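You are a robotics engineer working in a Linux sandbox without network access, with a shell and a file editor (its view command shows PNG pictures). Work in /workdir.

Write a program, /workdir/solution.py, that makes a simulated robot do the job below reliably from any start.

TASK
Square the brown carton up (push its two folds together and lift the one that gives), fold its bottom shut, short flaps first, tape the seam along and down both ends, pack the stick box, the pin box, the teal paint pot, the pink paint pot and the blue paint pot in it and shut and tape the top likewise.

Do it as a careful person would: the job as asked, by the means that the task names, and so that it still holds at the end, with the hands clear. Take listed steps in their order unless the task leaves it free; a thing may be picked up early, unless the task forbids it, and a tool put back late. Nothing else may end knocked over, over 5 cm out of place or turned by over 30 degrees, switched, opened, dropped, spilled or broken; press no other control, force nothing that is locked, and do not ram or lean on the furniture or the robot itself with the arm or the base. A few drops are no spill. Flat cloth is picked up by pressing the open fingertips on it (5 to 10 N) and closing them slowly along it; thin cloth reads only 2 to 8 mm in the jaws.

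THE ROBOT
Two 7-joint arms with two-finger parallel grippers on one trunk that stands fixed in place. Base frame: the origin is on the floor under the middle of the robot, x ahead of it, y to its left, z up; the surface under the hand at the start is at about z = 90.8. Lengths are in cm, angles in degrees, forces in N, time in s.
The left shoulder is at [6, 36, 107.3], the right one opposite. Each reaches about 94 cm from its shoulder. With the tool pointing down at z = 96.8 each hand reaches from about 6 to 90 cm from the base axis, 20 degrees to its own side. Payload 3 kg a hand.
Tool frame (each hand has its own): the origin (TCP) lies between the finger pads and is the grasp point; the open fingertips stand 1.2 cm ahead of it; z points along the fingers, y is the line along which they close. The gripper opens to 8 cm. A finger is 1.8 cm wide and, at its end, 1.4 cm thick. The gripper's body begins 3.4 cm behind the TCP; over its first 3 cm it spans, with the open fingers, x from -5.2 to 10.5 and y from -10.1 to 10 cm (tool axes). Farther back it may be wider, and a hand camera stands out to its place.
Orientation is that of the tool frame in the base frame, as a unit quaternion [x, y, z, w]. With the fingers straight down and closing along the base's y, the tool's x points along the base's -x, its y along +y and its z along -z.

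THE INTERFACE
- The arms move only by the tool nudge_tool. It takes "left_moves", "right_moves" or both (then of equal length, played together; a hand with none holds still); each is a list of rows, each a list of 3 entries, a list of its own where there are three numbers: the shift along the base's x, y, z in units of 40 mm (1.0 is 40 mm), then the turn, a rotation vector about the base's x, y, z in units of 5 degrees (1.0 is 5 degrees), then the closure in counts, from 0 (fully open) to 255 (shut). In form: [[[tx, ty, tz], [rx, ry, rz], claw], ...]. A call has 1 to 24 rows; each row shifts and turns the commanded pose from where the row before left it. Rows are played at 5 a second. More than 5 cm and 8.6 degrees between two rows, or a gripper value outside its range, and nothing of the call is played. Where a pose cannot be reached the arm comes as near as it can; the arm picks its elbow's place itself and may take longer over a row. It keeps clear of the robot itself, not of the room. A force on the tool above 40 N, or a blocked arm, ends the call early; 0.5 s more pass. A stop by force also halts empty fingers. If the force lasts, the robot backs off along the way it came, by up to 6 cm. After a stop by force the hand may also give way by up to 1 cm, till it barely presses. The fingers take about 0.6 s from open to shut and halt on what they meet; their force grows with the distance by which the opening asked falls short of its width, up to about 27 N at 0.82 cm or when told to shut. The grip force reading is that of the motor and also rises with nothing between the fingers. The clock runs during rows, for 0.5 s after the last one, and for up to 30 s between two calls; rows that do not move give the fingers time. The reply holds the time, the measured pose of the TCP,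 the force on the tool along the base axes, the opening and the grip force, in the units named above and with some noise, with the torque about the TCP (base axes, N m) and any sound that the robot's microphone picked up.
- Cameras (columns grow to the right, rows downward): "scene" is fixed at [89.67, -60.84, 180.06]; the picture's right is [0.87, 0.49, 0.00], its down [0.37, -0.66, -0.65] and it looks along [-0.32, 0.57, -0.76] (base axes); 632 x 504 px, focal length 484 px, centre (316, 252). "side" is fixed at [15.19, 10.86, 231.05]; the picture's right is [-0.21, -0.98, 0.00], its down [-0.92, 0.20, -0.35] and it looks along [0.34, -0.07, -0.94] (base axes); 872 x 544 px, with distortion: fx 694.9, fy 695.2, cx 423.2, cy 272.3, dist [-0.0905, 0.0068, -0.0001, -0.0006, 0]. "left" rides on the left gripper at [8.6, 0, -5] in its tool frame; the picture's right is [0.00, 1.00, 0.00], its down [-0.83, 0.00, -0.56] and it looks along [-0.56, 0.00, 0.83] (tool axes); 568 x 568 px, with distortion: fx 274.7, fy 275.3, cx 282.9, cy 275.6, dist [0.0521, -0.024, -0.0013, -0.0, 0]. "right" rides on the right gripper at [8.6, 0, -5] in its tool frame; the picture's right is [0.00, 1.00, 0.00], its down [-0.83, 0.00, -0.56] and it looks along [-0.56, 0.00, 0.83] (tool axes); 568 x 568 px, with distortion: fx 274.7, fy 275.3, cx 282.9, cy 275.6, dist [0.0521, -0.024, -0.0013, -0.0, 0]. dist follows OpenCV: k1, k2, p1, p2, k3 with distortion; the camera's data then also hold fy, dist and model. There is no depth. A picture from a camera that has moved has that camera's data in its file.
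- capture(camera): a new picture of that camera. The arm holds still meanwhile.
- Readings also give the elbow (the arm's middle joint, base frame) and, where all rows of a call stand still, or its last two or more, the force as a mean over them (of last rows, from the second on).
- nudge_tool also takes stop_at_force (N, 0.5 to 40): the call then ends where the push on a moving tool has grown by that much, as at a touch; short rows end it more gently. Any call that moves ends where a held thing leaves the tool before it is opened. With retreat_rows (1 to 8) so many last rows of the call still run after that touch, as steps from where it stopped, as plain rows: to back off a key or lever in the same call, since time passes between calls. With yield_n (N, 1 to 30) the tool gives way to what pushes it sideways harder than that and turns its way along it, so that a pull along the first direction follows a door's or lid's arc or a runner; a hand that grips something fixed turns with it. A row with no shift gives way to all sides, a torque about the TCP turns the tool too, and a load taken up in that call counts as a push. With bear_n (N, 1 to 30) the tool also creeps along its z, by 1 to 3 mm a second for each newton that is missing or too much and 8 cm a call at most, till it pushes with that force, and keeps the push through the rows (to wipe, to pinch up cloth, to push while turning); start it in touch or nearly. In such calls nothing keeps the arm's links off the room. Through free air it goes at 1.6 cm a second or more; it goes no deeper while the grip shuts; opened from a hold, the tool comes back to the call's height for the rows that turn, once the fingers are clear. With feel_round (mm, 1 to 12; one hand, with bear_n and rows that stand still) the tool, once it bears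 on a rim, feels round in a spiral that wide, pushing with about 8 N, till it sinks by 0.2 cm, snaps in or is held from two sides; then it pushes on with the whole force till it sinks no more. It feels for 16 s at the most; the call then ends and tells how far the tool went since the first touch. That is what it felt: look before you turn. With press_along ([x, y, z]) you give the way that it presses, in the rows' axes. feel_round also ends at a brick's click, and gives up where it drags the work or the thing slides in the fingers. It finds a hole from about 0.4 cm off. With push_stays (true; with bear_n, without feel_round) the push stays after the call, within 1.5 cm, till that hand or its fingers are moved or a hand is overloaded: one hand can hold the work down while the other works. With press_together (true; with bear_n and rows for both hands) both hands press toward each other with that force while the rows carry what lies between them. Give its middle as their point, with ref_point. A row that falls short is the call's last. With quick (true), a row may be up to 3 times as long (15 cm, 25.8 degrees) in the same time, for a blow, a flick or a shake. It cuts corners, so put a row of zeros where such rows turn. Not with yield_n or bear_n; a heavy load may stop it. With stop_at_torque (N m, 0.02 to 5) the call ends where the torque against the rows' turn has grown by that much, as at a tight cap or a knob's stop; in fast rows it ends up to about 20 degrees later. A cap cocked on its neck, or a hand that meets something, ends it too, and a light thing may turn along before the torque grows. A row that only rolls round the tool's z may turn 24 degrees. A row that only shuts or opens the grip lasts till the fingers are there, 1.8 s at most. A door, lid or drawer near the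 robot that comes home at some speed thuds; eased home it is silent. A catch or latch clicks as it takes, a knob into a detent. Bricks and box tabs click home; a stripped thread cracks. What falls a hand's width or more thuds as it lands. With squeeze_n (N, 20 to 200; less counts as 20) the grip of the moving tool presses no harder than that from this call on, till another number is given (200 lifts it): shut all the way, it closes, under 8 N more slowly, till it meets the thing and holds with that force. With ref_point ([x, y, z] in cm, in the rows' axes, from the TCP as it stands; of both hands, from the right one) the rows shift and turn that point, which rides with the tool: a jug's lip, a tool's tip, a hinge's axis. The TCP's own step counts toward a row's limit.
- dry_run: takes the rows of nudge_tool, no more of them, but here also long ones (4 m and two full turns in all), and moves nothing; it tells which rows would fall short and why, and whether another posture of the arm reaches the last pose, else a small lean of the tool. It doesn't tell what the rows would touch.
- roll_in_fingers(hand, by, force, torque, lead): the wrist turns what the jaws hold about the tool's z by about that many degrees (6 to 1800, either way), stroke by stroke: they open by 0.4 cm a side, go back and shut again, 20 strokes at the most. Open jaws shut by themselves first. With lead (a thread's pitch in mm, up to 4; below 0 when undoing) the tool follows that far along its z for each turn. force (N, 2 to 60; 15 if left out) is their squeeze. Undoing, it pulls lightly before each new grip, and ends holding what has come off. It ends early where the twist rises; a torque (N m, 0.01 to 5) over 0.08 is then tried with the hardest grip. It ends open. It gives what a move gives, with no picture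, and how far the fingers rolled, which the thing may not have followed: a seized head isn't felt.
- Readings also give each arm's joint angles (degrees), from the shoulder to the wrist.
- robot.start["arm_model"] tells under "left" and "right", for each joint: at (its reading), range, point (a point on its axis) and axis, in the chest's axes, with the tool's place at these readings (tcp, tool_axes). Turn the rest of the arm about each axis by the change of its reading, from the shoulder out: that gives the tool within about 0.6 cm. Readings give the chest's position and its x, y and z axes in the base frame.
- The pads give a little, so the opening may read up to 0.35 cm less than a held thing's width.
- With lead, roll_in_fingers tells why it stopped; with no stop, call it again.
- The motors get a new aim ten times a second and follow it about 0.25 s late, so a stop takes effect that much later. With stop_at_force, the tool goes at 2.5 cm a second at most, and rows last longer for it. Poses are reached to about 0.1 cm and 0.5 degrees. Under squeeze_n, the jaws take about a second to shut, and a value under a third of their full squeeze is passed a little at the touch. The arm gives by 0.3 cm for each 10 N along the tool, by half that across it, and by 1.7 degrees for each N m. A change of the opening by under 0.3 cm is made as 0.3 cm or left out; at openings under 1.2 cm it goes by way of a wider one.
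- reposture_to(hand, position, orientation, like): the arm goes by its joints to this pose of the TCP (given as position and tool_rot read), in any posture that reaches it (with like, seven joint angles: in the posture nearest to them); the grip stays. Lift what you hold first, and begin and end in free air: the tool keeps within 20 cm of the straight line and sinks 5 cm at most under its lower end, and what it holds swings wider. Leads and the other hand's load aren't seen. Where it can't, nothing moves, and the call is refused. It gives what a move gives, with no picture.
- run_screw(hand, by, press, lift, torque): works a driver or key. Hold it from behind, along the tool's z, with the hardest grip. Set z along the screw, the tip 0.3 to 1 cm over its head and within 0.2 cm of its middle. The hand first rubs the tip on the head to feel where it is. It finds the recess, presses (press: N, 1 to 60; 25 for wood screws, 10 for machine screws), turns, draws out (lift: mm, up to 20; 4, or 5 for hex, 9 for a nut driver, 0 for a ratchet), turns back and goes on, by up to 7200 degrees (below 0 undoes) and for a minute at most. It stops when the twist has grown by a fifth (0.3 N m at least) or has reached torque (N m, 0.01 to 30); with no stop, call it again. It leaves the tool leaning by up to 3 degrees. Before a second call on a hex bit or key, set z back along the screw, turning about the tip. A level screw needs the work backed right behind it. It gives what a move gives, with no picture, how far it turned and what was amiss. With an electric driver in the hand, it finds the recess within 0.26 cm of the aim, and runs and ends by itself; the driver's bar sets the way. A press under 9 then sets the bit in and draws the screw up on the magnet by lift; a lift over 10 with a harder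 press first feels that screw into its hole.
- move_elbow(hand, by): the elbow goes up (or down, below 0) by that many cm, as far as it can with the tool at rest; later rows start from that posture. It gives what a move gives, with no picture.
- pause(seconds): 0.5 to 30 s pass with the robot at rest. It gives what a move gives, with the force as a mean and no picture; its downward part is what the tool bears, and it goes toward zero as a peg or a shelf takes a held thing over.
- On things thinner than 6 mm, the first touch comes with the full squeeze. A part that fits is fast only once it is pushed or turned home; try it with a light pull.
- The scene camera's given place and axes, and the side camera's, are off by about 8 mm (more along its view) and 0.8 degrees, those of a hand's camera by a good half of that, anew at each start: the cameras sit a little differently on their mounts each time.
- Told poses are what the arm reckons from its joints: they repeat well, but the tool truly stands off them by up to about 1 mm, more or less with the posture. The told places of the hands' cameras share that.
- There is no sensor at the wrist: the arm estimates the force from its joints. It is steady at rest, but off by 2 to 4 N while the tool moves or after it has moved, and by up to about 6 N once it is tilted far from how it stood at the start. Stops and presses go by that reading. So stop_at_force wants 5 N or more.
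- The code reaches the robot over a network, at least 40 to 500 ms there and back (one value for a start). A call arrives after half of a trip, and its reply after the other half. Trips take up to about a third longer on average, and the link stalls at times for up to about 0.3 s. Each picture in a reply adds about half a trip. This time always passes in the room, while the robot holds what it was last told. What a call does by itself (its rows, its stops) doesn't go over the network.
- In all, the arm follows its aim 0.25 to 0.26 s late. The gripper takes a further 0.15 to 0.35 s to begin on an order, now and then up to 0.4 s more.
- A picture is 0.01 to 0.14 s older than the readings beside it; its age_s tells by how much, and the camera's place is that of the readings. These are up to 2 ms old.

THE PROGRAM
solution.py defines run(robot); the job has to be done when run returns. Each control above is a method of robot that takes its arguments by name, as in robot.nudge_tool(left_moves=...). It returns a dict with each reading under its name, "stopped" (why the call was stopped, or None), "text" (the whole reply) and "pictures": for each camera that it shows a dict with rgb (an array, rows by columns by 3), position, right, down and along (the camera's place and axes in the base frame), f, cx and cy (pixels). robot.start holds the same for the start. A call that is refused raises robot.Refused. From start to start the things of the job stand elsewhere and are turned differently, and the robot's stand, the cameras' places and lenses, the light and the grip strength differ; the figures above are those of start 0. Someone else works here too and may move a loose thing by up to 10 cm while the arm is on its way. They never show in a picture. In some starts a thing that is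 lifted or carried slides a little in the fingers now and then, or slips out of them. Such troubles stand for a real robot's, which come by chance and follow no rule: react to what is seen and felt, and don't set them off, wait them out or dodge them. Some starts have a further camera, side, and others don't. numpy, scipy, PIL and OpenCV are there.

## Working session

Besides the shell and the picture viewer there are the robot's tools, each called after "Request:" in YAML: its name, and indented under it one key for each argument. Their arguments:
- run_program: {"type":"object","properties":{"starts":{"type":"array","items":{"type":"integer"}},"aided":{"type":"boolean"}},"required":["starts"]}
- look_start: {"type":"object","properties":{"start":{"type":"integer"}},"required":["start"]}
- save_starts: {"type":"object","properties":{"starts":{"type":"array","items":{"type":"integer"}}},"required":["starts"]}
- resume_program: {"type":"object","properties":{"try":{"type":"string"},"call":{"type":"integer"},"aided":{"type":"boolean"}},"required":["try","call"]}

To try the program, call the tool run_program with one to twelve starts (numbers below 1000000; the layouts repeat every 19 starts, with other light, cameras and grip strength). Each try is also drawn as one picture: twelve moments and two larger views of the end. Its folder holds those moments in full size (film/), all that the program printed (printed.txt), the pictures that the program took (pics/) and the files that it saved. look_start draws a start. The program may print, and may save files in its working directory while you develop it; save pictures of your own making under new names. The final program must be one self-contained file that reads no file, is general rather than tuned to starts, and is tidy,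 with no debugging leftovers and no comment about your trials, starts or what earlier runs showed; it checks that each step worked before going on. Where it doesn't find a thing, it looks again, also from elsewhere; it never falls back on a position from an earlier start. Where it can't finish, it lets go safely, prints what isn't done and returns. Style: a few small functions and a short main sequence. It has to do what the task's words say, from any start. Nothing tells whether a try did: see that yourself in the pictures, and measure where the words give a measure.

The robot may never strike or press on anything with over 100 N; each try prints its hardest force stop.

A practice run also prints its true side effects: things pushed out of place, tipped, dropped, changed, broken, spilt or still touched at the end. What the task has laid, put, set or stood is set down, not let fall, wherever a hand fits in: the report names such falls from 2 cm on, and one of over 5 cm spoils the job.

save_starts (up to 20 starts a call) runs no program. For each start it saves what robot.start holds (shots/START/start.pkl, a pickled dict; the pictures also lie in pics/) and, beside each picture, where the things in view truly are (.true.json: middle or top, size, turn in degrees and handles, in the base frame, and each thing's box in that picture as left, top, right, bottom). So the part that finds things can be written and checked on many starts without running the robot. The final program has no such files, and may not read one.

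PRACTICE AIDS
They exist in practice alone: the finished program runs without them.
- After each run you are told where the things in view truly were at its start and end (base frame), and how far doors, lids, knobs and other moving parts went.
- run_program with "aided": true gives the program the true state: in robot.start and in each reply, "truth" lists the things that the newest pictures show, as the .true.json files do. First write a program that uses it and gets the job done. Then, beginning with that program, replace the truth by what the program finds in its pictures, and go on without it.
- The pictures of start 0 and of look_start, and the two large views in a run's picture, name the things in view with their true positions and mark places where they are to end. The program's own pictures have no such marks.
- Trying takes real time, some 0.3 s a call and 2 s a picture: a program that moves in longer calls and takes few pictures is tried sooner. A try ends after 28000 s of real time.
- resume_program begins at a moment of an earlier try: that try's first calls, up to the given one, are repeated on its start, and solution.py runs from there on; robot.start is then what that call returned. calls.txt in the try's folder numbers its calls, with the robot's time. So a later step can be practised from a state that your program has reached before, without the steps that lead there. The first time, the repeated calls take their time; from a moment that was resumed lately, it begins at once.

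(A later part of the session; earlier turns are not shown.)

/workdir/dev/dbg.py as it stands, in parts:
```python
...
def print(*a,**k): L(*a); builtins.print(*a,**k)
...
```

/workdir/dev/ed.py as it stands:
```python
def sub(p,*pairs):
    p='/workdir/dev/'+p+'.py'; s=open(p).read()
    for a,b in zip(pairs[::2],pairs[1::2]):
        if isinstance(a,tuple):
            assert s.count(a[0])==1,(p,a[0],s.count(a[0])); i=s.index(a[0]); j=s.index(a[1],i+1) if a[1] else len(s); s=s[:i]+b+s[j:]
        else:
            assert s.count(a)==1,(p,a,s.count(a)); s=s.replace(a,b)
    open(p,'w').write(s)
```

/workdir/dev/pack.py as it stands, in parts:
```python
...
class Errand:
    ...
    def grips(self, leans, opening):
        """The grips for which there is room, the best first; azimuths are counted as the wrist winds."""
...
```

```bash
cd /workdir && sed -n '215,430p' dev/see.py; cat dev/erect.py
```

```text
        self.station, self.foot, self.upright, self.corner, self.flaps = None, None, False, 90, (0, 0)

    def view(self, camera):
        picture = self.rig.robot.capture(camera=camera)["pictures"][camera]
        return View(camera, picture, self.white.setdefault(camera, white_of(picture)), self.mount[camera])

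    def outward(self, point, hand):
        """How far a point lies from the station to a hand's own side."""
        return (point[1] - self.station.at[1]) * SIDE[hand]

    def imagine(self, **changes):
        other = copy(self)
        vars(other).update(changes)
        return other

    def solids(self, *but):
        loose = [(site.moved(at), size) for name, site in self.things.items() if name not in but for at, size in BLOCKS[name]]
        return self.fixed + loose + ([(self.foot, OPEN_CARTON)] if self.foot else [])

    def locate(self, name, parts, views):
        """The site at which the views show these parts in a thing's colour, or None."""
        def shape(numbers, view):
            return [view.local(Site([*numbers[:2], self.top], numbers[2]).world(part)) for part in parts]
        corners = np.concatenate(parts if name == "carton" else parts[:1])
        middle = (corners.min(0) + corners.max(0)) / 2
        seeds, points = [self.things[name]] if name in self.things else [], []
        for point in (point for view in views for point in view.blobs(name, self.top + middle[2])):
            if 35 < point[0] < 112 and abs(point[1]) < 75 and all(norm(point - other) > 2.5 for other in points):
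                points.append(point)
                seeds += [Site(point, yaw).moved(-middle) for yaw in ([0] if "pot" in name else (0, 30, -30, 60, -60, 90))]
        best = None, 0.58 if self.mount["left"].any() else 0.25
        for seed in seeds:
            showing = [view for view in views if view.shows(view.pixels(view.local(seed.world(middle))))]
            if showing and best[1] < 0.72:
                best = max(best, fit(showing, name, shape, vec(*seed.at[:2], seed.yaw), vec(8, 8, 40)), key=lambda f: f[1])
        V(self,name,best)
        return None if best[0] is None else Site([*best[0][:2], self.top], 0 if "pot" in name else best[0][2])

    def locate_gun(self, views):
        """The gun's site, or None. Where its roll shows beside the handle tells which way it points and which side is up."""
        for side, parts in ((1, SHAPES["tape gun"]), (-1, OVERTURNED_GUN)):
            handle = self.locate("tape gun", parts, views)
            for site, view in product((handle, handle.moved(0 * X, 180)) if handle else (), views):
                roll = view.pixels(view.local(site.world([disc(13, 2.7, 4.4, [5.3])[4:9] * [1, side, 1]])))
                if np.mean((sample(view.likeness("tape"), roll) > 0) & view.shows(roll)) > 0.5:
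                    self.shapes["tape gun"] = parts
                    return site
        return None

    def find(self, name, views):
        """Notes where a thing lies, and tells whether the views show it."""
        site = self.locate_gun(views) if name == "tape gun" else self.locate(name, SHAPES[name], views)
        if site:
            self.things[name] = site
        return site is not None

    def calibrate(self, views, doubt):
        """Finds how the hands' cameras sit from views of the flat carton, and the counter's height if that is in doubt."""
        def shape(numbers, view):
            mount = numbers[4:].reshape(2, 6)[HANDS.index(view.camera)]
            return view.local(Site(numbers[:3], numbers[3]).world(SHAPES["carton"]), mount)
        flat = self.things["carton"]
        numbers, _ = fit(views, "carton", shape, np.r_[flat.at[:2], self.top, flat.yaw, np.zeros(12)],
                         vec(5, 5, doubt, 10, *[0.4, 0.4, 0.6, 0.4, 0.4, 0.4] * 2))
        self.top = numbers[2]
        self.mount["left"][:], self.mount["right"][:] = numbers[4:].reshape(2, 6)

    def rim(self):
        """The standing carton's frame at the height where its upper long flaps begin."""
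        return self.foot.moved((10.15 if self.upright else 18.6) * Z)

    def find_carton(self, foot, flaps):
        """Notes where the carton stands, how square it is and how its upper flaps are folded; gives the views."""
        def shape(numbers, view):
            middle = Site([*numbers[:2], self.rim().at[2] - 4.95], numbers[2])
            return view.local(middle.world(panels(numbers[4:], [90 * self.upright] * 2, numbers[3])))
        self.foot, views, best = foot, [self.view(hand) for hand in HANDS], (None, 0.42)
        for shift in lattice((0, -7, 7), (0, -7, 7), (0, -20, 20)):
            if best[1] < 0.6:
                guess = np.r_[shift + [*foot.at[:2], foot.yaw], 90, flaps]
                best = max(best, fit(views, "carton", shape, guess, vec(8, 8, 20, 4, 12, 12)), key=lambda f: f[1])
        if best[0] is None:
            raise Failed("the carton doesn't stand as it should")
        self.foot, self.corner, self.flaps = Site([*best[0][:2], self.top], best[0][2]), best[0][3], best[0][4:]
        V(self,'standing',best)
        return views

    def holds(self, name, view):
        """Whether a view shows a thing inside the open carton."""
        return any(room(point[None], [(self.foot, (17, 24, 10))]) == 0 for point in view.blobs(name, self.top + 4))

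    def confirm(self, name, hands):
        """Looks at a thing again just before it is touched."""
        self.sought, before = name, self.things[name]
        now = self.locate(name, self.shapes[name], [self.view(hand) for hand in hands])
        if not now:
            raise Moved(f"the {name} isn't where it was")
        self.things[name] = now
        if norm(now.at - before.at) > 1.5 or "pot" not in name and abs(now.yaw - before.yaw) > 6:
            raise Moved(f"the {name} has been moved")
        return now


def rest(rig, bench, *hands):
    """Lifts the hands out of the way, to where their cameras see the carton."""
    for hand in sorted(hands or HANDS, key=lambda h: bench.outward(rig.aim[h][0], h)):
        way = [rig.aim[hand]]
        while way[-1][0][2] < bench.top + 27:
            position, rotation = lifted(way[-1], 2)
            inward = (rig.arm[hand].shoulder - position) / 40
            way.append((position if rig.arm[hand].spans((position, rotation)) else position + inward, rotation))
        rig.opening[hand] = 8
        rig.move(**{hand: way})
        rig.ready(hand, [(bench.station.at + [-7, 18 * SIDE[hand], 38], leaning(135 * SIDE[hand], -12))])


# Each lookout is x, y (to the hand's own side), the height, the camera's azimuth and the lean.
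FIRST_LOOKOUTS = [(56, 24, 37, 180, -10), (64, 18, 35, 90, 0), (64, 16, 33, 5, 0), (56, 22, 37, 150, 0),
                  (64, 15, 13, 150, 0), (60, 22, 30, 130, 0)]
FURTHER_LOOKOUTS = [(48, 26, 38, 212, 0), (64, 27, 36, 178, -16), (66, 27, 33, 100, 0), (66, 27, 33, -25, 0)]


def look_round(rig, bench, lookouts, hands=HANDS):
    views = []
    for x, y, z, azimuth, lean in lookouts:
        rig.move(**{h: [(vec(x, y * SIDE[h], bench.top + z), leaning(azimuth * SIDE[h], lean))] * 3 for h in hands})
        views += [bench.view(hand) for hand in hands]
    return views


def find_all(rig, bench, names, views, hands=HANDS, lookouts=FURTHER_LOOKOUTS):
    """Finds the named things, with further looks from other places for those that the views don't show."""
    names = [name for name in names if not any(bench.find(name, some) for some in (views, *([view] for view in views)))]
    if names and not lookouts:
        raise Failed("can't see the " + ", the ".join(names))
    if names:
        back = {hand: [rig.aim[hand]] for hand in hands}
        find_all(rig, bench, names, look_round(rig, bench, lookouts[:1], hands), hands, lookouts[1:])
        rig.move(**back)


def let_go(rig, hands=HANDS):
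    rig.grip(**{hand: min(8, rig.width(hand) + 1.5) for hand in hands})
    for hand in hands:
        rig.shift(hand, -6 * rig.aim[hand][1][:, 2], step=1.5)


def keep_at(rig, bench, step, hands=HANDS):
    """Repeats a step until it tells that it is done; where something has moved, the hands let go and look anew."""
    for _ in range(24):
        try:
            if step(rig, bench):
                return
        except Moved as trouble:
            print(f"Looking again: {trouble}.")
            let_go(rig, hands)
            rest(rig, bench, *hands)
            views = look_round(rig, bench, FURTHER_LOOKOUTS[:2], hands)
            unseen = [name for name in bench.things if not bench.find(name, views)]
            if bench.sought in unseen:
                find_all(rig, bench, [bench.sought], views, hands, FURTHER_LOOKOUTS[2:])
            rest(rig, bench, *hands)
            if bench.foot:
                bench.find_carton(bench.foot, bench.flaps)
    raise Failed("too many attempts")


def feel_counter(rig, bench):
    """The counter's height, by a touch on a bare spot between the things."""
    options = []
    for spot in bench.things["carton"].world(lattice(range(-18, 13, 2), range(-38, 24, 2), [0])):
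        hand, (depth, left, _) = "left" if spot[1] > 0 else "right", rig.counter.local(spot)
        if depth > 3 and left < -18 and rig.arm[hand].spans((spot + 18 * Z, AWAY)):
            options += [(hand, (spot + 1.23 * Z, leaning(azimuth * SIDE[hand], 0))) for azimuth in (90, 135, 180)]
    if not options:
        return bench.top
    hand, pose = max(options, key=lambda o: room(hand_points(o[1], 0), bench.solids()) - abs(abs(o[1][0][1]) - 20) / 9)
    rig.opening[hand] = 0
    rig.move(**{hand: [lifted(pose, 14), lifted(pose, 6)]}, step=3)
    if not rig.shift(hand, -4.4 * Z, step=0.4, touch=8):
        rig.shift(hand, -3.2 * Z, step=0.1, touch=6)
    height = rig.pose(hand)[0][2] - 1.23
    P(rig,'felt %.2f (%.2f) at %s'%(height,bench.top,pose[0].round()))
    rig.move(**{hand: [lifted(pose, 16)]}, step=3)
    return height if abs(height - bench.top) < 1.1 else bench.top


def survey(rig, bench):
    """Finds the counter and all that is on it."""
    overviews = [View(camera, picture, white_of(picture), np.zeros(6)) for camera, picture in rig.reply["pictures"].items()]
    sites = [bench.locate("carton", SHAPES["carton"], [view]) for view in overviews if view.camera not in HANDS]
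    if min((abs(site.world(-8.5 * Y)[1]) for site in sites if site), default=0) > 38:
        raise Failed("the carton lies too far to one side for both hands")
    views = look_round(rig, bench, FIRST_LOOKOUTS)
    find_all(rig, bench, ["carton"], views[:4])
    bench.calibrate(views, 3)
    find_all(rig, bench, SHAPES, views)
    rig.counter = find_counter(views, bench.top, max((site.at for site in bench.things.values()), key=Y.dot) + 3 * Y)
    bench.top = feel_counter(rig, bench)
    bench.calibrate(views, 0.02)
    for name in SHAPES:
        bench.things[name].at[2] = bench.top
        bench.find(name, views)
    settle(rig, bench)


def settle(rig, bench):
    """Notes the room that the wall and the instruction card take, and picks the station where the carton is to stand."""
    middle = rig.counter.local(bench.things["carton"].world(-8.5 * Y))[1]
    ground = rig.counter.local(np.concatenate([footprint(*solid) for solid in bench.solids("tape gun")]))
    free_depth = max(38, ground[abs(ground[:, 1] - middle) < 33, 0].max() + 4)
    card, wall = rig.counter.moved([free_depth + 15, middle, 0]), rig.counter.moved([20, 10.5, 0])
    bench.fixed = [(card, (30, 48, 20)), (wall, (100, 20, 100))]
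    y = np.clip(bench.things["tape gun"].at[1] + 34, -4, 4)
    edge = rig.counter.world((y - rig.counter.at[1]) * Y)[0]
    bench.station = Site([np.clip(edge + 11, 66, 68), y, bench.top], 0)


# ---------------------------------------------------------------- erecting

AWAY = leaning(0, 0)


def tube_site(flat):
    """Where the opened carton is to lie so that both hands can take its flaps."""
    x, y, z = flat.world(-9.5 * Y)
    return Site([np.clip(x, 68, 72), np.clip(y, -9, 6), z], np.clip(y / 2, -4, 3))


def squaring_way(flat, fold=-30.2, height=0.8):
    """Both hands' poses as the right one lifts its fold toward the left one, while they slide the carton to the tube's site."""
    def pair(angle, tilt=15):
        site = flat.toward(tube_site(flat).moved(0.6 * Y), np.interp(angle, (20, 47), (0, 1)))
        lean, closing = np.clip(angle - 45, 5, 32), 17 * (cos(2) - cos(angle)) - np.interp(angle, (15, 50), (0, 0.7))
        return (site.pose(vec(-2, 12.7, 1.8 * sin(lean) + 0.3 * (angle > 20) - 0.08),
                          rot(X, -lean) @ tool(-Z, Y), tip=(-0.9, 0, 1.23)),
                site.pose(vec(-2, fold + closing, height + 17 * (sin(angle) - sin(2))),
                          rot(X, tilt) @ tool(-Z, -X), tip=(0, -4, 1.23)))
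    return [pair(angle) for angle in (2, *range(5, 86, 5))] + [pair(85, tilt) for tilt in (7, -1)]


def flap_pinches(site, pitch=0, lift=0, shear=0, back=0):
    """Both hands' poses on the short bottom flaps of the open tube, which is pitched up from lying and sheared."""
    middle = (13.55 * sin(pitch) + 8.85 * cos(pitch) + lift) * Z
    return [site.pose(middle + rot(Y, pitch) @ [-11 - back, side * (12 * cos(shear) + 0.2), 1.15 + side * 12 * sin(shear)],
                      rot(Y, pitch) @ tool(X, Z)) for side in (1, -1)]


def standing_way(tube, foot):
    """Both hands' poses as they come to the flaps, turn the tube bottom up, bend it past square and stand it."""
    way = [flap_pinches(tube, 0, 11, back=8), flap_pinches(tube, back=6), flap_pinches(tube), flap_pinches(tube, 0, 7)]
    way += [flap_pinches(tube.toward(foot.moved(-3 * X), k), 60 * k, 7) for k in np.arange(1, 7) / 6]
    way += [flap_pinches(foot.moved(-3 * X), 60, 7, 47 * (1 - abs(k))) for k in np.linspace(-0.8, 1, 10)]
    return way + [flap_pinches(foot, 89, 1), flap_pinches(foot, 89, -0.2)]


def square_up(rig, bench, height):
    """Pushes the folds together and lifts the right one; the right hand ends holding the open tube down."""
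    def squeeze():
        return (rig.force("left") - rig.force("right")) @ flat.axes[:, 1]
    way = squaring_way(bench.things["carton"])
    rig.ready_both([[lifted(pose, 10) for pose in way[0]], *way[::2]])
    flat = bench.confirm("carton", HANDS)
    start = squaring_way(flat, height=height)[0]
    rig.opening.update(left=0, right=8)
    rig.both([[lifted(pose, 1) for pose in start]], step=1.5)
    rig.both([start, squaring_way(flat, -28, height)[0]], step=0.3)
    for fold in np.arange(-27.6, -25.5, 0.2):
        way = squaring_way(flat, fold, height)
        rig.both(way[:1])
        if squeeze() > 23:
            break
    P(rig,'pushed %.1f'%fold)
    rig.both(way[1:5], step=0.6)
    P(rig,'20')
    if squeeze() < 9:
        raise Moved("the carton's fold didn't rise")
    rig.both(way[5:10], step=0.6, turn=2)
    P(rig,'45')
    rig.both(way[10:], step=0.6, turn=2)
    rig.press("right", 9)
    P(rig,'square')
    return True


def stand_up(rig, bench):
    """Takes the open tube by its short bottom flaps and stands it bottom up at the station."""
    tube = tube_site(bench.things["carton"])
    rig.move(left=[(rig.aim["left"][0] + shift, rig.aim["left"][1]) for shift in ([0, 2.5, 5], [-8, 6, 22])], step=2)
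    rig.opening["left"] = 6.5
    rig.ready("left", [pair[0] for pair in standing_way(tube, bench.station)])
    numbers, share = fit([bench.view("left")], "carton",
                         lambda numbers, view: view.local(Site([*numbers[:2], bench.top], numbers[2]).world(lying(numbers[3]))),
                         vec(*tube.at[:2], tube.yaw, 90), vec(3, 3, 6, 6))
    P(rig,f'tube {numbers.round(1)} {share:.2f} {tube.at}')
    if share < 0.4 or abs(numbers[3] - 90) > 12:
        raise Failed("the carton didn't open")
    tube = Site([*numbers[:2], bench.top], numbers[2]).moved(-10 * cos(numbers[3]) * Y)
    way = standing_way(tube, bench.station)
    rig.move(left=[pair[0] for pair in way[1:3]], step=2)
    rig.pinch("left")
    rig.move(right=[(rig.aim["right"][0] + shift, rig.aim["right"][1]) for shift in ([0, -1, 3], [-7, -7, 8])], step=2)
    rig.opening["right"] = 6.5
    rig.ready("right", [pair[1] for pair in way])
    rig.move(right=[pair[1] for pair in way[1:3]], step=2)
    rig.pinch("right")
    P(rig,'pinched')
    rig.both(way[3:-1], step=1.5, turn=5)
    rig.both(way[-1:], step=0.3)
    rig.grip(left=6, right=6)
    rig.both([flap_pinches(bench.station, 89, back=6), flap_pinches(bench.station, 75, back=12)], step=2)
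    del bench.things["carton"]
    rest(rig, bench)
    bench.find_carton(bench.station, (0, 0))


# ---------------------------------------------------------------- folding

def fold_short_flaps(rig, bench):
    """Bends both short flaps far in at once, so that they stay down."""
    def tips(y, z):
        return [bench.rim().pose(vec(0, side * y, z - 0.35), rot(X, -15 * side) @ AWAY, tip=(0, 4.7 * side, 0.5))
                for side in (1, -1)]

    def on_flaps(angle):
        radius = np.interp(angle, (30, 70), (6, 4))
        return tips(12 - radius * sin(angle) + 1.2 * cos(angle), radius * cos(angle) + 1.2 * sin(angle))
    way = [on_flaps(angle) for angle in range(0, 136, 15)]
    rig.ready_both([tips(17, 16), tips(15, 6), *way])
    rig.both([tips(15, 6)], step=2)
    rig.both(way, step=0.6)
    P(rig,'creased')
    rig.both([*way[:3:-1], tips(15, 11), tips(17, 16)], step=1)
    rest(rig, bench)
    bench.find_carton(bench.foot, (68, bench.flaps[1]))
    if bench.flaps[0] < 45:
        raise Failed("the short flaps don't stay down")
```

```bash
cd /workdir
cat dev/t.py; cat dev/plan.py; cat dev/mk.sh dev/py.sh dev/final.py; sed -n 415,435p runs/071_start108/calls.txt | cut -c1-200
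```

```text
def main(g):
    b=LOAD(g); name='stick box'; h='left'
    def drag(lean,depth,off,op=0,az=0):
        t=T_(g,name); s=Site(vec(*t['centre'][:2],b.top+2.8)+[off,0,0],az)
        at=lambda x,z:s.pose(vec(x,0,z),rot(Y,-lean)@AWAY,tip=(-.9,0,1.2))
        g.opening[h]=op
        try:
            g.ready(h,[at(-6,6),at(0,0),at(-3,0)])
            g.move(**{h:[at(0,1)]},step=2); f=g.force(h)
            g.move(**{h:[at(0,-depth)]},step=.3); f1=g.force(h)-f; e=g.pose(h)[0]-g.aim[h][0]
            g.move(**{h:[at(-1,-depth)]},step=.3); f2=g.force(h)-f
            g.move(**{h:[at(-1.5,3)]},step=2); u=T_(g,name); L(lean,depth,off,op,t['centre'],u['centre'],u['yaw'],f1.round(1),f2.round(1),e.round(2))
        except Failed as e: L(lean,off,str(e)[:60])
    for a in ((46,.4,-.8),(46,.15,-.8),(46,.9,-.8),(52,.4,-.8),(42,.4,-1.2),(39,.4,-1.6),(36,.4,-1.7),(33,.4,-1.7),(30,.4,-1.7)): drag(*a)
from sim import *
def jitter(g,b,n):
    if n<100: return
    r=np.random.default_rng(n)
    for _ in range(200):
        k=list(SIZES)[r.integers(5)]; s=Site(b.things[k].at+rot(Z,r.uniform(0,360))@X*r.uniform(4,10),b.things[k].yaw+r.uniform(-20,20)); f=footprint(s,SIZES[k]); c=g.counter.local(f)
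        if room(f,b.solids(k))>1 and c[:,0].min()>2 and c[:,1].max()<-2 and norm(s.at[:2]-[6,36*np.sign(s.at[1])])<90: b.things[k]=s; return
def go(n):
    seed=n//100; g,b=setup(n%100); jitter(g,b,n); t0=time.time(); log=[]
    S.D=lambda what,e,plan:log.append('%s%s/%s(%d,%d%s)%s'%('' if what=='pack' else '*',e.name[:4],e.hand[0],*plan[0][:2],'' if plan[0][2] else ',s',''.join('>%d,%d'%tuple(s.at[:2]-e.site.at[:2]) for s in plan[1:])))
    S.settle(g,b); b.holds=lambda *a:True; b.view=lambda h:None
    im0=None; g.robot.log=[]; g.width=lambda h:4.7
    try:
        rest(g,b); busy=busy_points(b,flat_site(g,b))
        for i in range(9):
            if make_room(g,b): break
        im0=plot(b.things,g.counter,n,[(busy[busy[:,2]<b.top+4.7],(0,0,0))]); log.append('||')
        del b.things['carton']; b.foot=packing_site(b); b.upright=True
        for i in range(12):
            if pack_one(g,b): break
        else: log.append('LOOP')
    except Failed as e: log.append('FAILED %s %s'%(e,[(f.name,f.lineno) for f in traceback.extract_tb(e.__traceback__)][1:4]))
    if n<100 or time.time()-t0>60 or log[-1][:4] in('FAIL','LOOP'): print(n,*log,'sway %.0f'%max(g.arm[h].leftmost(q,g.counter) for h,q in g.robot.log if h=='left'),'%.0fs'%(time.time()-t0),flush=True)
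    return plot(b.things,g.counter,n) if log[-1][:4] in('FAIL','LOOP') else None
if __name__=='__main__':
    from multiprocessing import Pool
    with Pool(2) as p: ims=[i for i in p.map(go,eval(sys.argv[1]) if len(sys.argv)>1 else list(DB),1) if i is not None]
    if ims: sheet(ims)
cd /workdir; cat dev/core.py dev/see.py dev/erect.py dev/steps.py dev/pack.py dev/main.py dev/dbg.py dev/t.py > solution.py; rm -f view/a.png
[ -n "$1" ] && python3 -c "print('STATE=%r'%open('$1','rb').read())" >> solution.py; true
PYTHONPATH=$PYTHONPATH:/workdir/dev:/workdir python3 "$@"
# builds the tidy solution.py without the debugging hooks
import re
H=r'(?:P|V|G|I|D|L|SAVE|show|snap)\('
out=[]
for f in 'core see erect steps pack main'.split():
    lines=[re.sub(r'; '+H+'.*$','',l) for l in open(f'/workdir/dev/{f}.py').read().split('\n') if not re.match(r'\s*'+H,l)]
    out.append('\n'.join(lines).strip('\n'))
s='\n\n\n'.join(out)+'\n'
assert not re.search(r'(?<![\w.])'+H,s); compile(s,'s','exec'); open('/workdir/solution.py','w').write(s)
print(s.count('\n'),'lines, longest',max(map(len,s.split('\n'))))
415 952.1 s nudge_tool
416 953.0 s nudge_tool
417 953.8 s nudge_tool
418 956.3 s nudge_tool
419 960.0 s reposture_to
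420 960.1 s capture
421 960.3 s capture
422 962.7 s reposture_to
423 965.5 s nudge_tool
424 965.7 s capture
425 970.4 s nudge_tool
426 972.4 s nudge_tool
427 977.8 s nudge_tool
428 982.0 s nudge_tool
429 984.1 s nudge_tool
430 985.5 s nudge_tool
431 987.0 s nudge_tool
432 989.9 s reposture_to
433 992.9 s nudge_tool
434 993.0 s capture
435 995.1 s nudge_tool
```

```bash
cd /workdir && cat > /tmp/e.py <<'E'
from ed import sub
sub('pack', "top - 0.4 * Z - 0.8 * inward", "top - 0.4 * Z - 1.2 * inward",
 "self.grips((0, -15, 15, 30, 46), opening)", "self.grips((0, -15, 15, 30, 46 if opening else 42), opening)")
E
sh dev/py.sh /tmp/e.py; cp dev/t_all.py dev/t.py; sh dev/mk.sh; time sh dev/py.sh dev/plan.py
```

```text
0 || blue/r(0,0) pink/l(0,0) *teal/l(0,15)>-2,0 teal/l(0,0) *pin /l(60,42,s)>0,-8 pin /l(131,0) *stic/l(0,30,s)>-12,0 stic/l(91,0) sway -1 2s
1 *pin /l(107,0)>-6,3 || blue/r(0,0) teal/l(0,0) pink/l(0,0) pin /l(110,0) *stic/l(0,30,s)>-9,0 stic/l(148,0) sway -6 4s
2 *blue/r(-135,0)>0,-7 *stic/l(-17,0)>16,11 *teal/l(0,15)>-4,0 || blue/r(0,0) teal/l(180,0) pink/l(0,0) pin /l(176,0) stic/l(-5,0) sway -2 6s
4 *pink/l(195,0)>-6,0 || blue/r(0,0) pink/l(0,0) pin /l(149,0) *teal/l(0,46)>-20,-4 teal/l(0,0) *stic/l(100,-15)>-1,1 stic/l(101,0) sway -2 2s
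5 || blue/r(0,0) teal/l(0,0) pin /l(116,0) *pink/l(135,30)>0,-7 pink/l(0,0) *stic/l(181,-15)>-5,0 stic/l(1,0) sway -3 1s
6 *pink/l(0,46)>-26,16 *teal/l(30,46)>-9,20 || blue/r(0,0) pink/l(90,0) *teal/l(45,30)>0,-4 teal/l(45,0) *pin /l(225,0,s)>0,-7 pin /l(-11,0) *stic/l(165,-15,s)>-4,-1 stic/l(0,0) sway -3 3s
7 *teal/l(0,0)>5,4 *pink/l(105,0)>-4,4 || blue/r(0,0) teal/l(0,0) pink/l(0,0) pin /l(88,0) *stic/l(0,42,s)>-16,0 stic/l(-19,0) sway -3 2s
3 *pin /l(10,0)>2,13 *pin /l(225,0,s)>4,8 *pink/l(75,0)>10,5 *cart/r(0,0,s)>-5,5 || blue/r(0,0) teal/l(180,0) pink/l(195,0) *pin /l(30,42,s)>-6,-6 pin /l(201,0) *stic/l(0,30,s)>-7,0 stic/l(96,0) sway -2 14s
8 *pin /l(18,0)>2,0 || blue/r(0,0) teal/l(0,0) pink/l(225,0) pin /l(197,0) *stic/l(0,15,s)>-7,-2 stic/l(125,0) sway -5 1s
10 *pink/l(0,0)>0,7 || blue/r(0,0) teal/l(225,0) pink/l(0,0) pin /l(124,0) stic/l(30,0) sway -5 1s
9 *teal/l(165,0)>-3,5 || blue/r(-90,0) teal/l(0,0) pin /l(43,0) *pink/l(90,46)>1,-10 pink/l(0,0) *stic/l(0,42,s)>-11,0 stic/l(24,0) sway -8 2s
12 *teal/r(-180,0)>3,-25 *cart/r(0,0,s)>-3,0 || blue/r(0,0) teal/r(-210,0) *pink/l(180,-15)>-2,0 pink/l(180,0) *pin /l(45,42,s)>0,-8 pin /l(57,0) stic/l(133,0) sway -5 2s
11 *teal/l(150,0)>0,2 *pin /l(107,0)>0,3 || blue/r(0,0) teal/l(0,0) pink/l(225,0) pin /l(110,0) *stic/l(0,30,s)>-11,0 stic/l(36,0) sway -4 2s
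14 *stic/l(-13,0)>2,2 *cart/r(0,0,s)>-3,3 || blue/r(0,0) teal/l(0,0) pink/l(0,0) pin /l(107,0) stic/l(-10,0) sway -7 1s
15 *teal/l(0,0)>3,0 || blue/r(-150,0) teal/l(0,0) pink/l(210,0) pin /l(161,0) *stic/l(180,-15,s)>-3,0 stic/l(85,0) sway -6 1s
13 || blue/r(0,0) pink/l(0,0) *teal/l(150,15)>0,-6 teal/l(0,0) *pin /l(10,15)>-3,-4 pin /l(186,0) stic/l(135,0) sway -1 5s
16 *teal/l(0,30)>8,16 *pin /l(175,0)>6,-1 || blue/r(0,0) pink/l(225,0) pin /l(-4,0) *teal/l(-15,30)>-8,-4 teal/l(135,0) stic/l(36,0) sway -3 3s
17 *pin /l(107,0)>5,5 || blue/r(-90,0) teal/l(0,0) pink/l(150,0) pin /l(112,0) stic/l(10,0) sway -3 1s
18 *blue/r(0,0)>0,7 *pin /l(62,0)>1,3 || blue/r(0,0) teal/l(150,0) pink/l(0,0) pin /l(64,0) *stic/l(0,42,s)>-16,0 stic/l(73,0) sway -2 2s
44 *pink/l(195,-15)>-5,12 || blue/r(0,0) pink/l(-30,0) *teal/l(120,-15)>-4,-2 teal/l(180,0) *pin /l(225,0,s)>0,-6 pin /l(-11,0) stic/l(1,0) sway -3 2s
64 *teal/l(0,0)>8,4 *pink/l(105,0)>-3,5 || blue/r(0,0) teal/l(0,0) pink/l(0,0) pin /l(88,0) *stic/l(0,30,s)>-11,0 stic/l(-19,0) sway -7 2s
50 *teal/r(-180,0)>3,-25 *pink/l(-15,46)>-14,12 *cart/r(0,15,s)>-3,0 || blue/r(0,0) teal/r(-210,0) pink/l(0,0) *pin /l(45,42,s)>0,-10 pin /l(56,0) *stic/l(45,15,s)>-4,-5 stic/l(128,0) sway -3 3s
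real	0m32.659s
user	1m2.406s
sys	0m0.141s
```

```bash
cd /workdir && awk '/== fold_shut0/,/== over1/' runs/071_start112/log.txt | cut -c1-210 | sed 's/rip; //g; s/a rip//g' | head -90
```

```text
== fold_shut0 282.8
  see tape gun [ 77.4 -37.5  13.7] 0.69 err [-0.11  0.11]
roller [ 0.19 -1.33  1.47] 0.74 312.0 ftf=3 (66.3, -12.2, 105.2, -11.0, 90) [1.7, -0.9, 15.4] [-2.6, -1.0, -2.7] 7.8 2.21  l[-0.1, -0.16, 1.1]
      gun [0.11 0.03 2.45] tool [-4.7  1.8  1.9] [83.7, -5.1, 128.3] 94 [-2.6 -1.  -2.7]
(15.5, -4.3, 13) 315.4 ftf=3 (66.3, -12.2, 105.2, -11.0, 90) [1.1, -0.1, 15.6] [-1.8, -1.7, -1.9] 7.8 2.21  l[-0.1, -0.16, 1.1]
       0 21.0
(11.5, -0.8, 22) 325.5 ftf=3 (66.3, -12.2, 105.2, -11.0, 90) [0.8, 0.4, 15.8] [2.6, -0.9, -3.8] 7.8 2.28 rip, rip l[-0.1, -0.17, 1.1]
       3 21.2
(10.9, 1.6, 22) 329.2 ftf=3 (66.3, -12.2, 105.2, -11.0, 90) [1.4, 0.1, 15.5] [-2.4, -1.1, -2.6] 7.8 2.21  l[-0.1, -0.17, 1.1]
       0 21.1
lid 110.55 330.9 ftf=3 (66.3, -12.2, 105.2, -11.0, 90) [2.4, -0.4, 15.4] [-1.4, -0.1, 5.7] 7.8 2.21  l[-0.1, -0.17, 1.1]
(5.8, 0.7, 8) 336.0 ftf=3 (66.3, -12.2, 105.2, -11.0, 90) [1.0, 0.2, 16.1] [-3.3, 0.3, 7.3] 7.8 2.21 rip, rip l[-0.11, -0.17, 1.1] r[-0.1, -0.02, 0.56]
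       2 21.0
(-12.3, 0.1, 58) 370.0  (66.3, -11.9, 105.2, -11.0, 90) [1.5, -0.9, 15.6] [-1.9, -0.6, 1.2] 7.99 2.26  l[0.01, -0.04, 0.79] r[-0.09, -0.18, 0.52]
       9 20.9
(-14.6, -1.1, 60) 373.1  (66.3, -11.9, 105.2, -11.0, 90) [3.2, -0.6, 15.4] [-3.2, -0.8, -2.1] 7.99 2.21  l[0.02, -0.05, 0.79]
       0 20.8
(-12.4, -4.4, 60) 378.4  (66.3, -11.9, 105.2, -11.0, 90) [2.5, -0.5, 15.2] [-5.7, -0.4, -0.7] 7.99 2.47  l[0.01, -0.04, 0.79]
       0 21.0
(-24, 3, 20, 10) 381.9  (66.3, -11.9, 105.2, -11.0, 90) [2.2, -0.3, 16.2] [-3.1, -1.0, -3.6] 7.99 2.38 snap l[0.02, -0.04, 0.79]
       0 20.7
      gun [0.34 0.02 2.03] tool [-4.8  1.7  2.4] [86.3, -33.8, 96.8] 6 [-0.4 -2.1 -2.6]
  see standing [68.4 -3.2 79.1 88.3 85.6 86.7] 0.76 true [68.  -3.4] 79.0 88.5
  see tape gun [ 77.6 -37.9  12.4] 0.70 err [-0.13  0.23]
roller [ 0.26 -1.5   1.87] 0.65 446.9  (66.3, -11.9, 105.2, -11.0, 90) [1.3, -0.8, 18.1] [-2.9, 0.2, -3.7] 7.99 2.21  l[-0.03, -0.02, 1.12]
      gun [ 0.15 -0.03  2.48] tool [-4.7  1.7  1.9] [82.9, -5.8, 128.3] 94 [-2.9  0.2 -3.7]
(15.5, -4.3, 13) 450.3  (66.3, -11.9, 105.2, -11.0, 90) [1.4, -0.6, 17.8] [-2.7, -0.4, -3.5] 7.99 2.21  l[-0.03, -0.01, 1.12]
       0 21.1
(11.5, -0.8, 22) 460.3  (66.3, -11.9, 105.2, -11.0, 90) [0.6, -0.2, 18.3] [1.6, -0.7, -3.3] 7.99 2.35 rip l[-0.04, -0.02, 1.12]
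       2 21.0
(10.9, 1.6, 22) 464.0  (66.3, -11.9, 105.2, -11.0, 90) [0.7, -0.2, 18.3] [-2.1, 0.4, -2.7] 7.99 2.21  l[-0.04, -0.02, 1.12]
       0 21.0
lid 110.68 465.8  (66.3, -11.9, 105.2, -11.0, 90) [2.3, -1.1, 17.6] [-4.0, -0.5, 6.1] 7.99 2.21  l[-0.04, -0.02, 1.12]
(5.8, 0.7, 8) 470.9  (66.3, -11.9, 105.2, -11.0, 90) [1.9, -0.7, 17.7] [-1.9, -0.3, 8.1] 7.99 2.21 rip, rip l[-0.04, -0.02, 1.12] r[-0.22, -0.13, 0.54]
       2 20.9
(-12.3, 0.1, 58) 503.7 btf=3 (66.4, -11.8, 105.2, -11.0, 90) [0.8, -1.8, 15.2] [-1.7, -0.6, 0.1] 7.99 2.23  l[0.0, 0.0, 0.67]
       9 20.9
(-14.6, -1.1, 60) 506.8 btf=3 (66.4, -11.8, 105.2, -11.0, 90) [0.8, -1.9, 15.5] [-3.3, 0.8, -2.9] 7.99 2.21  l[0.01, 0.0, 0.67]
       0 20.7
(-12.4, -4.4, 60) 512.1 btf=3 (66.4, -11.8, 105.2, -11.0, 90) [-0.2, -2.3, 14.8] [-5.3, 0.0, -1.1] 7.99 2.35  l[0.0, 0.0, 0.67]
       0 21.3
(-24, 3, 20, 10) 515.7 btf=3 (66.4, -11.8, 105.2, -11.0, 90) [0.4, -1.9, 14.5] [-2.4, 1.2, -3.3] 7.99 2.33 snap l[0.01, -0.01, 0.67]
       0 21.1
      gun [ 0.46 -0.    2.2 ] tool [-4.9  1.7  2.2] [86.6, -34.2, 97.1] 6 [ 0.1 -2.2 -4.1]
  see standing [68.4 -3.1 78.9 88.4 45.6 71.1] 0.62 true [68.1 -3.3] 79.0 88.4
tape [0.49 0.58 0.73]
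tape [0.57 0.59 0.65]
== tape_seam0 547.7
squeeze 560.0  (66.4, -11.7, 105.2, -11.0, 90) [2.7, 6.3, 1.8] [-7.7, -9.6, 28.8] 7.99 7.99  r[0.14, -0.76, 1.1]
set 571.6  (67.3, -11.8, 98.0, 169.0, 94) [3.7, 8.3, 4.9] [-9.0, -8.8, 13.9] 7.99 7.99  l[0.3, 0.6, 0.03]
  see standing [68.7 -3.1 79.6 91.  -0.2  0.9] 0.71 true [68.9 -3.3] 259.0 88.4
== over1 584.1
```

```bash
cd /workdir && python3 - <<'E'
import glob,re
for f in sorted(glob.glob('runs/06[67]_*/log.txt')+glob.glob('runs/071_*/log.txt')):
    L=open(f).read().split('\n'); out=[]
    for i,l in enumerate(L):
        if l.startswith(('(-12.4, -4.4','(11.5, -0.8','(-24, 3')):
            m=re.findall(r'\] (\d\.\d+) (\d\.\d+)',l); F=re.findall(r'\[([^\]]*)\] \d\.\d+ \d',l)
            out.append('%s w%s r%s F%s'%({'(-1':'N','(11':'F','(-2':'a'}[l[:3]],m[0][1],L[i+1].split()[0],F[0].split(',')[0])); g=L[i+1].split()[1]
    if out: print(f[5:17],g,' | '.join(out))
E
sed -n '165,213p' dev/see.py
```

```text
066_start95/ 34.1 F w2.29 r2 F4.8 | a w2.21 r0 F-2.4 | F w2.31 r3 F4.1 | a w2.21 r0 F-1.9
066_start97/ 38.9 F w2.27 r2 F8.8 | a w2.21 r0 F3.4
066_start98/ 24.9 F w2.3 r2 F4.7 | a w2.3 r0 F-0.2 | F w2.3 r3 F4.3 | a w2.3 r0 F-0.9
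066_start99/ 41.7 F w2.28 r2 F9.1 | a w2.21 r0 F2.2 | F w2.29 r3 F9.5 | a w2.21 r0 F3.7
067_start100 35.9 F w2.28 r3 F11.2 | N w2.25 r3 F0.0 | a w2.21 r0 F4.6 | F w2.3 r3 F10.6 | N w2.32 r4 F-1.2 | a w2.21 r0 F3.7
067_start101 30.7 F w2.29 r3 F6.0 | N w2.37 r2 F-5.1 | a w2.21 r0 F-1.2
067_start102 34.8 F w2.28 r2 F7.1 | N w2.35 r3 F-5.4 | a w2.21 r0 F0.7 | F w2.3 r3 F9.3 | N w2.32 r3 F-4.4 | a w2.2 r0 F0.7
067_start103 30.4 F w2.3 r3 F5.0 | N w2.38 r2 F-6.0 | a w2.2 r0 F-1.8 | F w2.32 r3 F2.5 | N w2.38 r3 F-5.1 | a w2.2 r0 F-0.9
067_start97/ 38.8 F w2.27 r2 F9.8 | N w2.23 r3 F-5.1 | a w2.21 r0 F3.7
071_start105 24.6 F w2.29 r2 F6.0 | N w2.42 r2 F-2.7 | a w2.29 r0 F-0.8 | F w2.31 r3 F5.7 | N w2.39 r3 F-4.5 | a w2.27 r0 F-0.2
071_start106 27.0 F w2.29 r2 F4.6 | N w2.37 r2 F-6.8 | a w2.26 r0 F-1.0 | F w2.29 r3 F3.6 | N w2.41 r3 F-5.5 | a w2.26 r0 F-2.5
071_start108 41.7 F w2.27 r3 F7.2 | N w2.2 r3 F-6.1 | a w2.2 r0 F-0.9
071_start109 29.3 F w2.3 r3 F3.6 | N w2.35 r3 F-6.7 | a w2.21 r0 F-1.9 | F w2.31 r3 F2.7 | N w2.31 r3 F-7.0 | a w2.23 r0 F-2.4
071_start110 42.6 F w2.24 r3 F9.1 | N w2.21 r3 F-3.5 | a w2.21 r0 F0.7 | F w2.24 r3 F8.6 | N w2.24 r4 F-5.8 | a w2.21 r0 F0.8
071_start111 39.7 F w2.26 r3 F6.5 | N w2.21 r3 F-7.8 | a w2.21 r0 F-1.7 | F w2.24 r3 F3.9 | N w2.34 r3 F-10.9 | a w2.21 r0 F-5.0
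071_start112 20.9 F w2.28 r3 F2.6 | N w2.47 r0 F-5.7 | a w2.38 r0 F-3.1 | F w2.35 r2 F1.6 | N w2.35 r0 F-5.3 | a w2.33 r0 F-2.4 | F w2.35 r2 F1.2 | N w2.4 r1 F-7.1 | a w2.35 r0 F-2.7 | F w2.35 r3 F2.0 | N w2.38 r1 F-5.9 | a w2.33 r0 F-2.8
071_start113 27.2 F w2.3 r3 F0.4 | N w2.36 r2 F-9.9 | a w2.28 r0 F-3.4
071_start115 22.5 F w2.31 r3 F6.4 | N w2.41 r2 F-2.5 | a w2.24 r0 F0.8 | F w2.31 r3 F7.4 | N w2.45 r3 F-1.9 | a w2.35 r0 F1.7
BLOCKS = {name: [((0, 0, 0), size)] for name, size in SIZES.items()}
BLOCKS["tape gun"] = [((1, 0, 0), (13.5, 2.4, 4.5)), ((13, 2.7, 0), (9.5, 10.4, 5.8)), ((21, -2, 0), (8, 5.5, 5.6))]
BLOCKS["carton"] = [((0, -8.5, 0), (27.2, 41, 1.3))]
OPEN_CARTON = (20.5, 25, 19.3)


def footprint(site, size):
    return site.world(lattice(*(np.linspace(-side / 2, side / 2, int(side / 2) + 2) for side in size[:2]), [0]))


def room(points, solids):
    """The least distance of the points from upright blocks, each given as (site, size)."""
    gaps = [norm(np.maximum(abs(site.local(points)) - vec(*size) * [0.5, 0.5, 1], 0)).min() for site, size in solids]
    return min(gaps, default=np.inf)


HAND_BODY = np.vstack([lattice((-2.1, 2.1), np.linspace(-10, 10, 9), (-3.4, -10.5)),
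                       lattice((-5.2, 8.2, 11), (-1.7, 1.7), (-4.3, -8.2)), lattice((-5, 5), (-5, 5), (-15, -20, -26))])


def hand_points(pose, opening):
    jaw = opening / 2
    points = np.vstack([lattice((-0.9, 0.9), (-jaw - 1.4, -jaw, jaw, jaw + 1.4), [1.2]),
                        lattice((-1, 1), (-jaw - 2.2, jaw + 2.2), [-0.6]), HAND_BODY])
    return pose[0] + points @ pose[1].T


# ---------------------------------------------------------------- the bench

def find_counter(views, top, least):
    """The counter's front left corner, where it meets the wall; that lies left of the point `least`."""
    def contrast(site, line, inward):
        steps = [0] * 10
        for view in views:
            pixels = view.pixels(view.local(site.world([line + inward, line - inward])))
            inner, outer = sample(view.light, pixels)[:, view.shows(pixels).all(0)] + 0.05
            steps += list(np.log(inner / outer))
        return np.percentile(steps, (35, 55, 75)).mean()
    front = max((Site([x, 0, top], yaw) for x in range(40, 72) for yaw in np.arange(-18, 18.1, 1.2)),
                key=lambda site: contrast(site, lattice([0], range(-50, 40, 3), [0]), X))
    return max((front.moved(y * Y) for y in front.local(least)[1] + np.arange(0, 30, 0.5)),
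               key=lambda site: contrast(site, lattice(range(2, 50), [0], [0]), -0.8 * Y))


class Bench:
    """What the cameras have shown of the things on the counter."""

    def __init__(self, rig):
        self.rig, self.top, self.things, self.shapes, self.fixed = rig, rig.arm["left"].shoulder[2] - 16, {}, dict(SHAPES), []
```

```bash
cd /workdir && cat dev/gun.py dev/sim.py; sed -n '152,164p' dev/see.py; grep -n "== \|^(-12" runs/071_start112/log.txt | cut -c1-60; ls runs/071_start112/
```

```text
# gun finding on recorded close-ups
from vis import *
import solution as S, glob, re
from fake import Fake
out=[]
S.L=lambda *a,**k:out.append(a[1]); S.V=lambda b,n,best:out.append((None if best[0] is None else best[0].round(1).tolist(),round(float(best[1]),2)))
for d in sorted(glob.glob('/workdir/runs/06[67]_start[19][0589]*')):
    S.STATE=open(d+'/survey0.pkl','rb').read(); g=Rig(Fake()); b=LOAD(g); gun=b.things['tape gun']
    fs=sorted(f for f in glob.glob(d+'/pics/*.png') if '000_' not in f and f.endswith(('left.png','right.png')))
    def view(f): c=f.split('_')[-1][:-4]; return View(c,pic(f),b.white[c],b.mount[c])
    m=re.findall(r'see tape gun \[(.*?)\] \S+ err \[(.*?)\]',open(d+'/log.txt').read()); true=np.array(m[1][0].split(),float)[:2]-np.array(m[1][1].split(),float)
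    del b.things['tape gun']; out.clear(); b.find('tape gun',[view(f) for f in fs[:12]])
    for f in fs[12:]:
        at=np.array(json.load(open(f[:-4]+'.json'))['position'])
        if 'right' in f and norm(gun.local(at)-[-5,0,14.5])<2: out.append(b.find('tape gun',[view(f)])); v=view(f); r=v.pixels(v.local(gun.world([disc(13,2.7,4.4,[5.3])]))); out.append(''.join('-' if not s else str(int(np.clip(l*10+1,0,9))) for l,s in zip(sample(v.likeness('tape'),r)[0],v.shows(r)[0]))); break
    if '102' in d: b.find('tape gun',[view(d+'/pics/%d_right.png'%k) for k in (491,493)]); out.append((b.things['tape gun'].at,b.things['tape gun'].yaw))
    builtins.print(d[-8:],true.round(1),round(gun.yaw,1),str(out).replace('np.float64',''))
# offline kinematic run of the steps for the layouts in db.pkl
import sys,time; sys.path[:0]=['/workdir','/workdir/dev']
import solution as S
from solution import *
from fake import Fake, why
from plot import load, plot, sheet, DB
np.set_printoptions(precision=1,suppress=True,linewidth=200)
S.P=lambda g,tag='':None; S.G=lambda g:None; S.I=lambda *a:None
def setup(n,station=None):
    g=Rig(Fake(n=n)); b=Bench(g); b.things,g.counter=load(n); b.top=g.counter.at[2]
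    b.things.setdefault('tape gun',Site([66,-36,b.top],12))
    if station is not None: b.station=Site([*station,b.top],0); b.foot=b.station
    def fc(foot,flaps): b.foot,b.flaps=foot,flaps; return [0]
    b.find_carton=fc; b.confirm=lambda name,hands:b.things[name]; g.press=lambda *a:None
    return g,b
        flap = lattice((0, 0.35), (0.35 - width, width - 0.35), (0, 8.65))
        pieces = [lattice((0, 0.35), (-width, width), (-height, height))]
        pieces += [(flap @ rot(Y, folds[long]) + height * Z) * [1, 1, end] for end, folds in ((1, upper), (-1, lower))]
        parts += [Site([0, 0, 0], side).moved(at, turn).world(piece) for piece in pieces]
    return np.array(parts)


def lying(corner):
    """The carton lying on a long wall, about the middle of that wall."""
    return (panels((0, 0), (0, 0), corner) + [0.35 + 8.5 * sin(corner), -8.5 * cos(corner), 0]) @ rot(Y, 90)


SHAPES["carton"] = lying(2)
19:== survey0 47.1
32:== erect0 164.6
35:== creased0 199.3
38:== turned0 225.8
46:== fold_shut0 282.8
59:(-12.3, 0.1, 58) 370.0  (66.3, -11.9, 105.2, -11.0, 90) [
63:(-12.4, -4.4, 60) 378.4  (66.3, -11.9, 105.2, -11.0, 90) 
81:(-12.3, 0.1, 58) 503.7 btf=3 (66.4, -11.8, 105.2, -11.0, 
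85:(-12.4, -4.4, 60) 512.1 btf=3 (66.4, -11.8, 105.2, -11.0,
93:== tape_seam0 547.7
97:== over1 584.1
100:== turn_upright1 614.1
143:== pack1 906.2
146:== creased1 941.5
149:== turned1 969.8
157:== fold_shut1 1028.0
170:(-12.3, 0.1, 58) 1109.6  (66.8, -12.0, 96.8, 169.0, 90) 
174:(-12.4, -4.4, 60) 1118.0  (66.8, -12.0, 96.8, 169.0, 90)
192:(-12.3, 0.1, 58) 1243.3  (66.8, -12.0, 96.8, 169.0, 90) 
196:(-12.4, -4.4, 60) 1251.7  (66.8, -12.0, 96.8, 169.0, 90)
204:== tape_seam1 1286.2
calls.txt
creased0.pkl
creased1.pkl
erect0.pkl
film
film.png
fold_shut0.pkl
fold_shut1.pkl
log.txt
over1.pkl
pack1.pkl
pics
printed.txt
solution.py
survey0.pkl
tape_seam0.pkl
tape_seam1.pkl
turn_upright1.pkl
turned0.pkl
turned1.pkl
```

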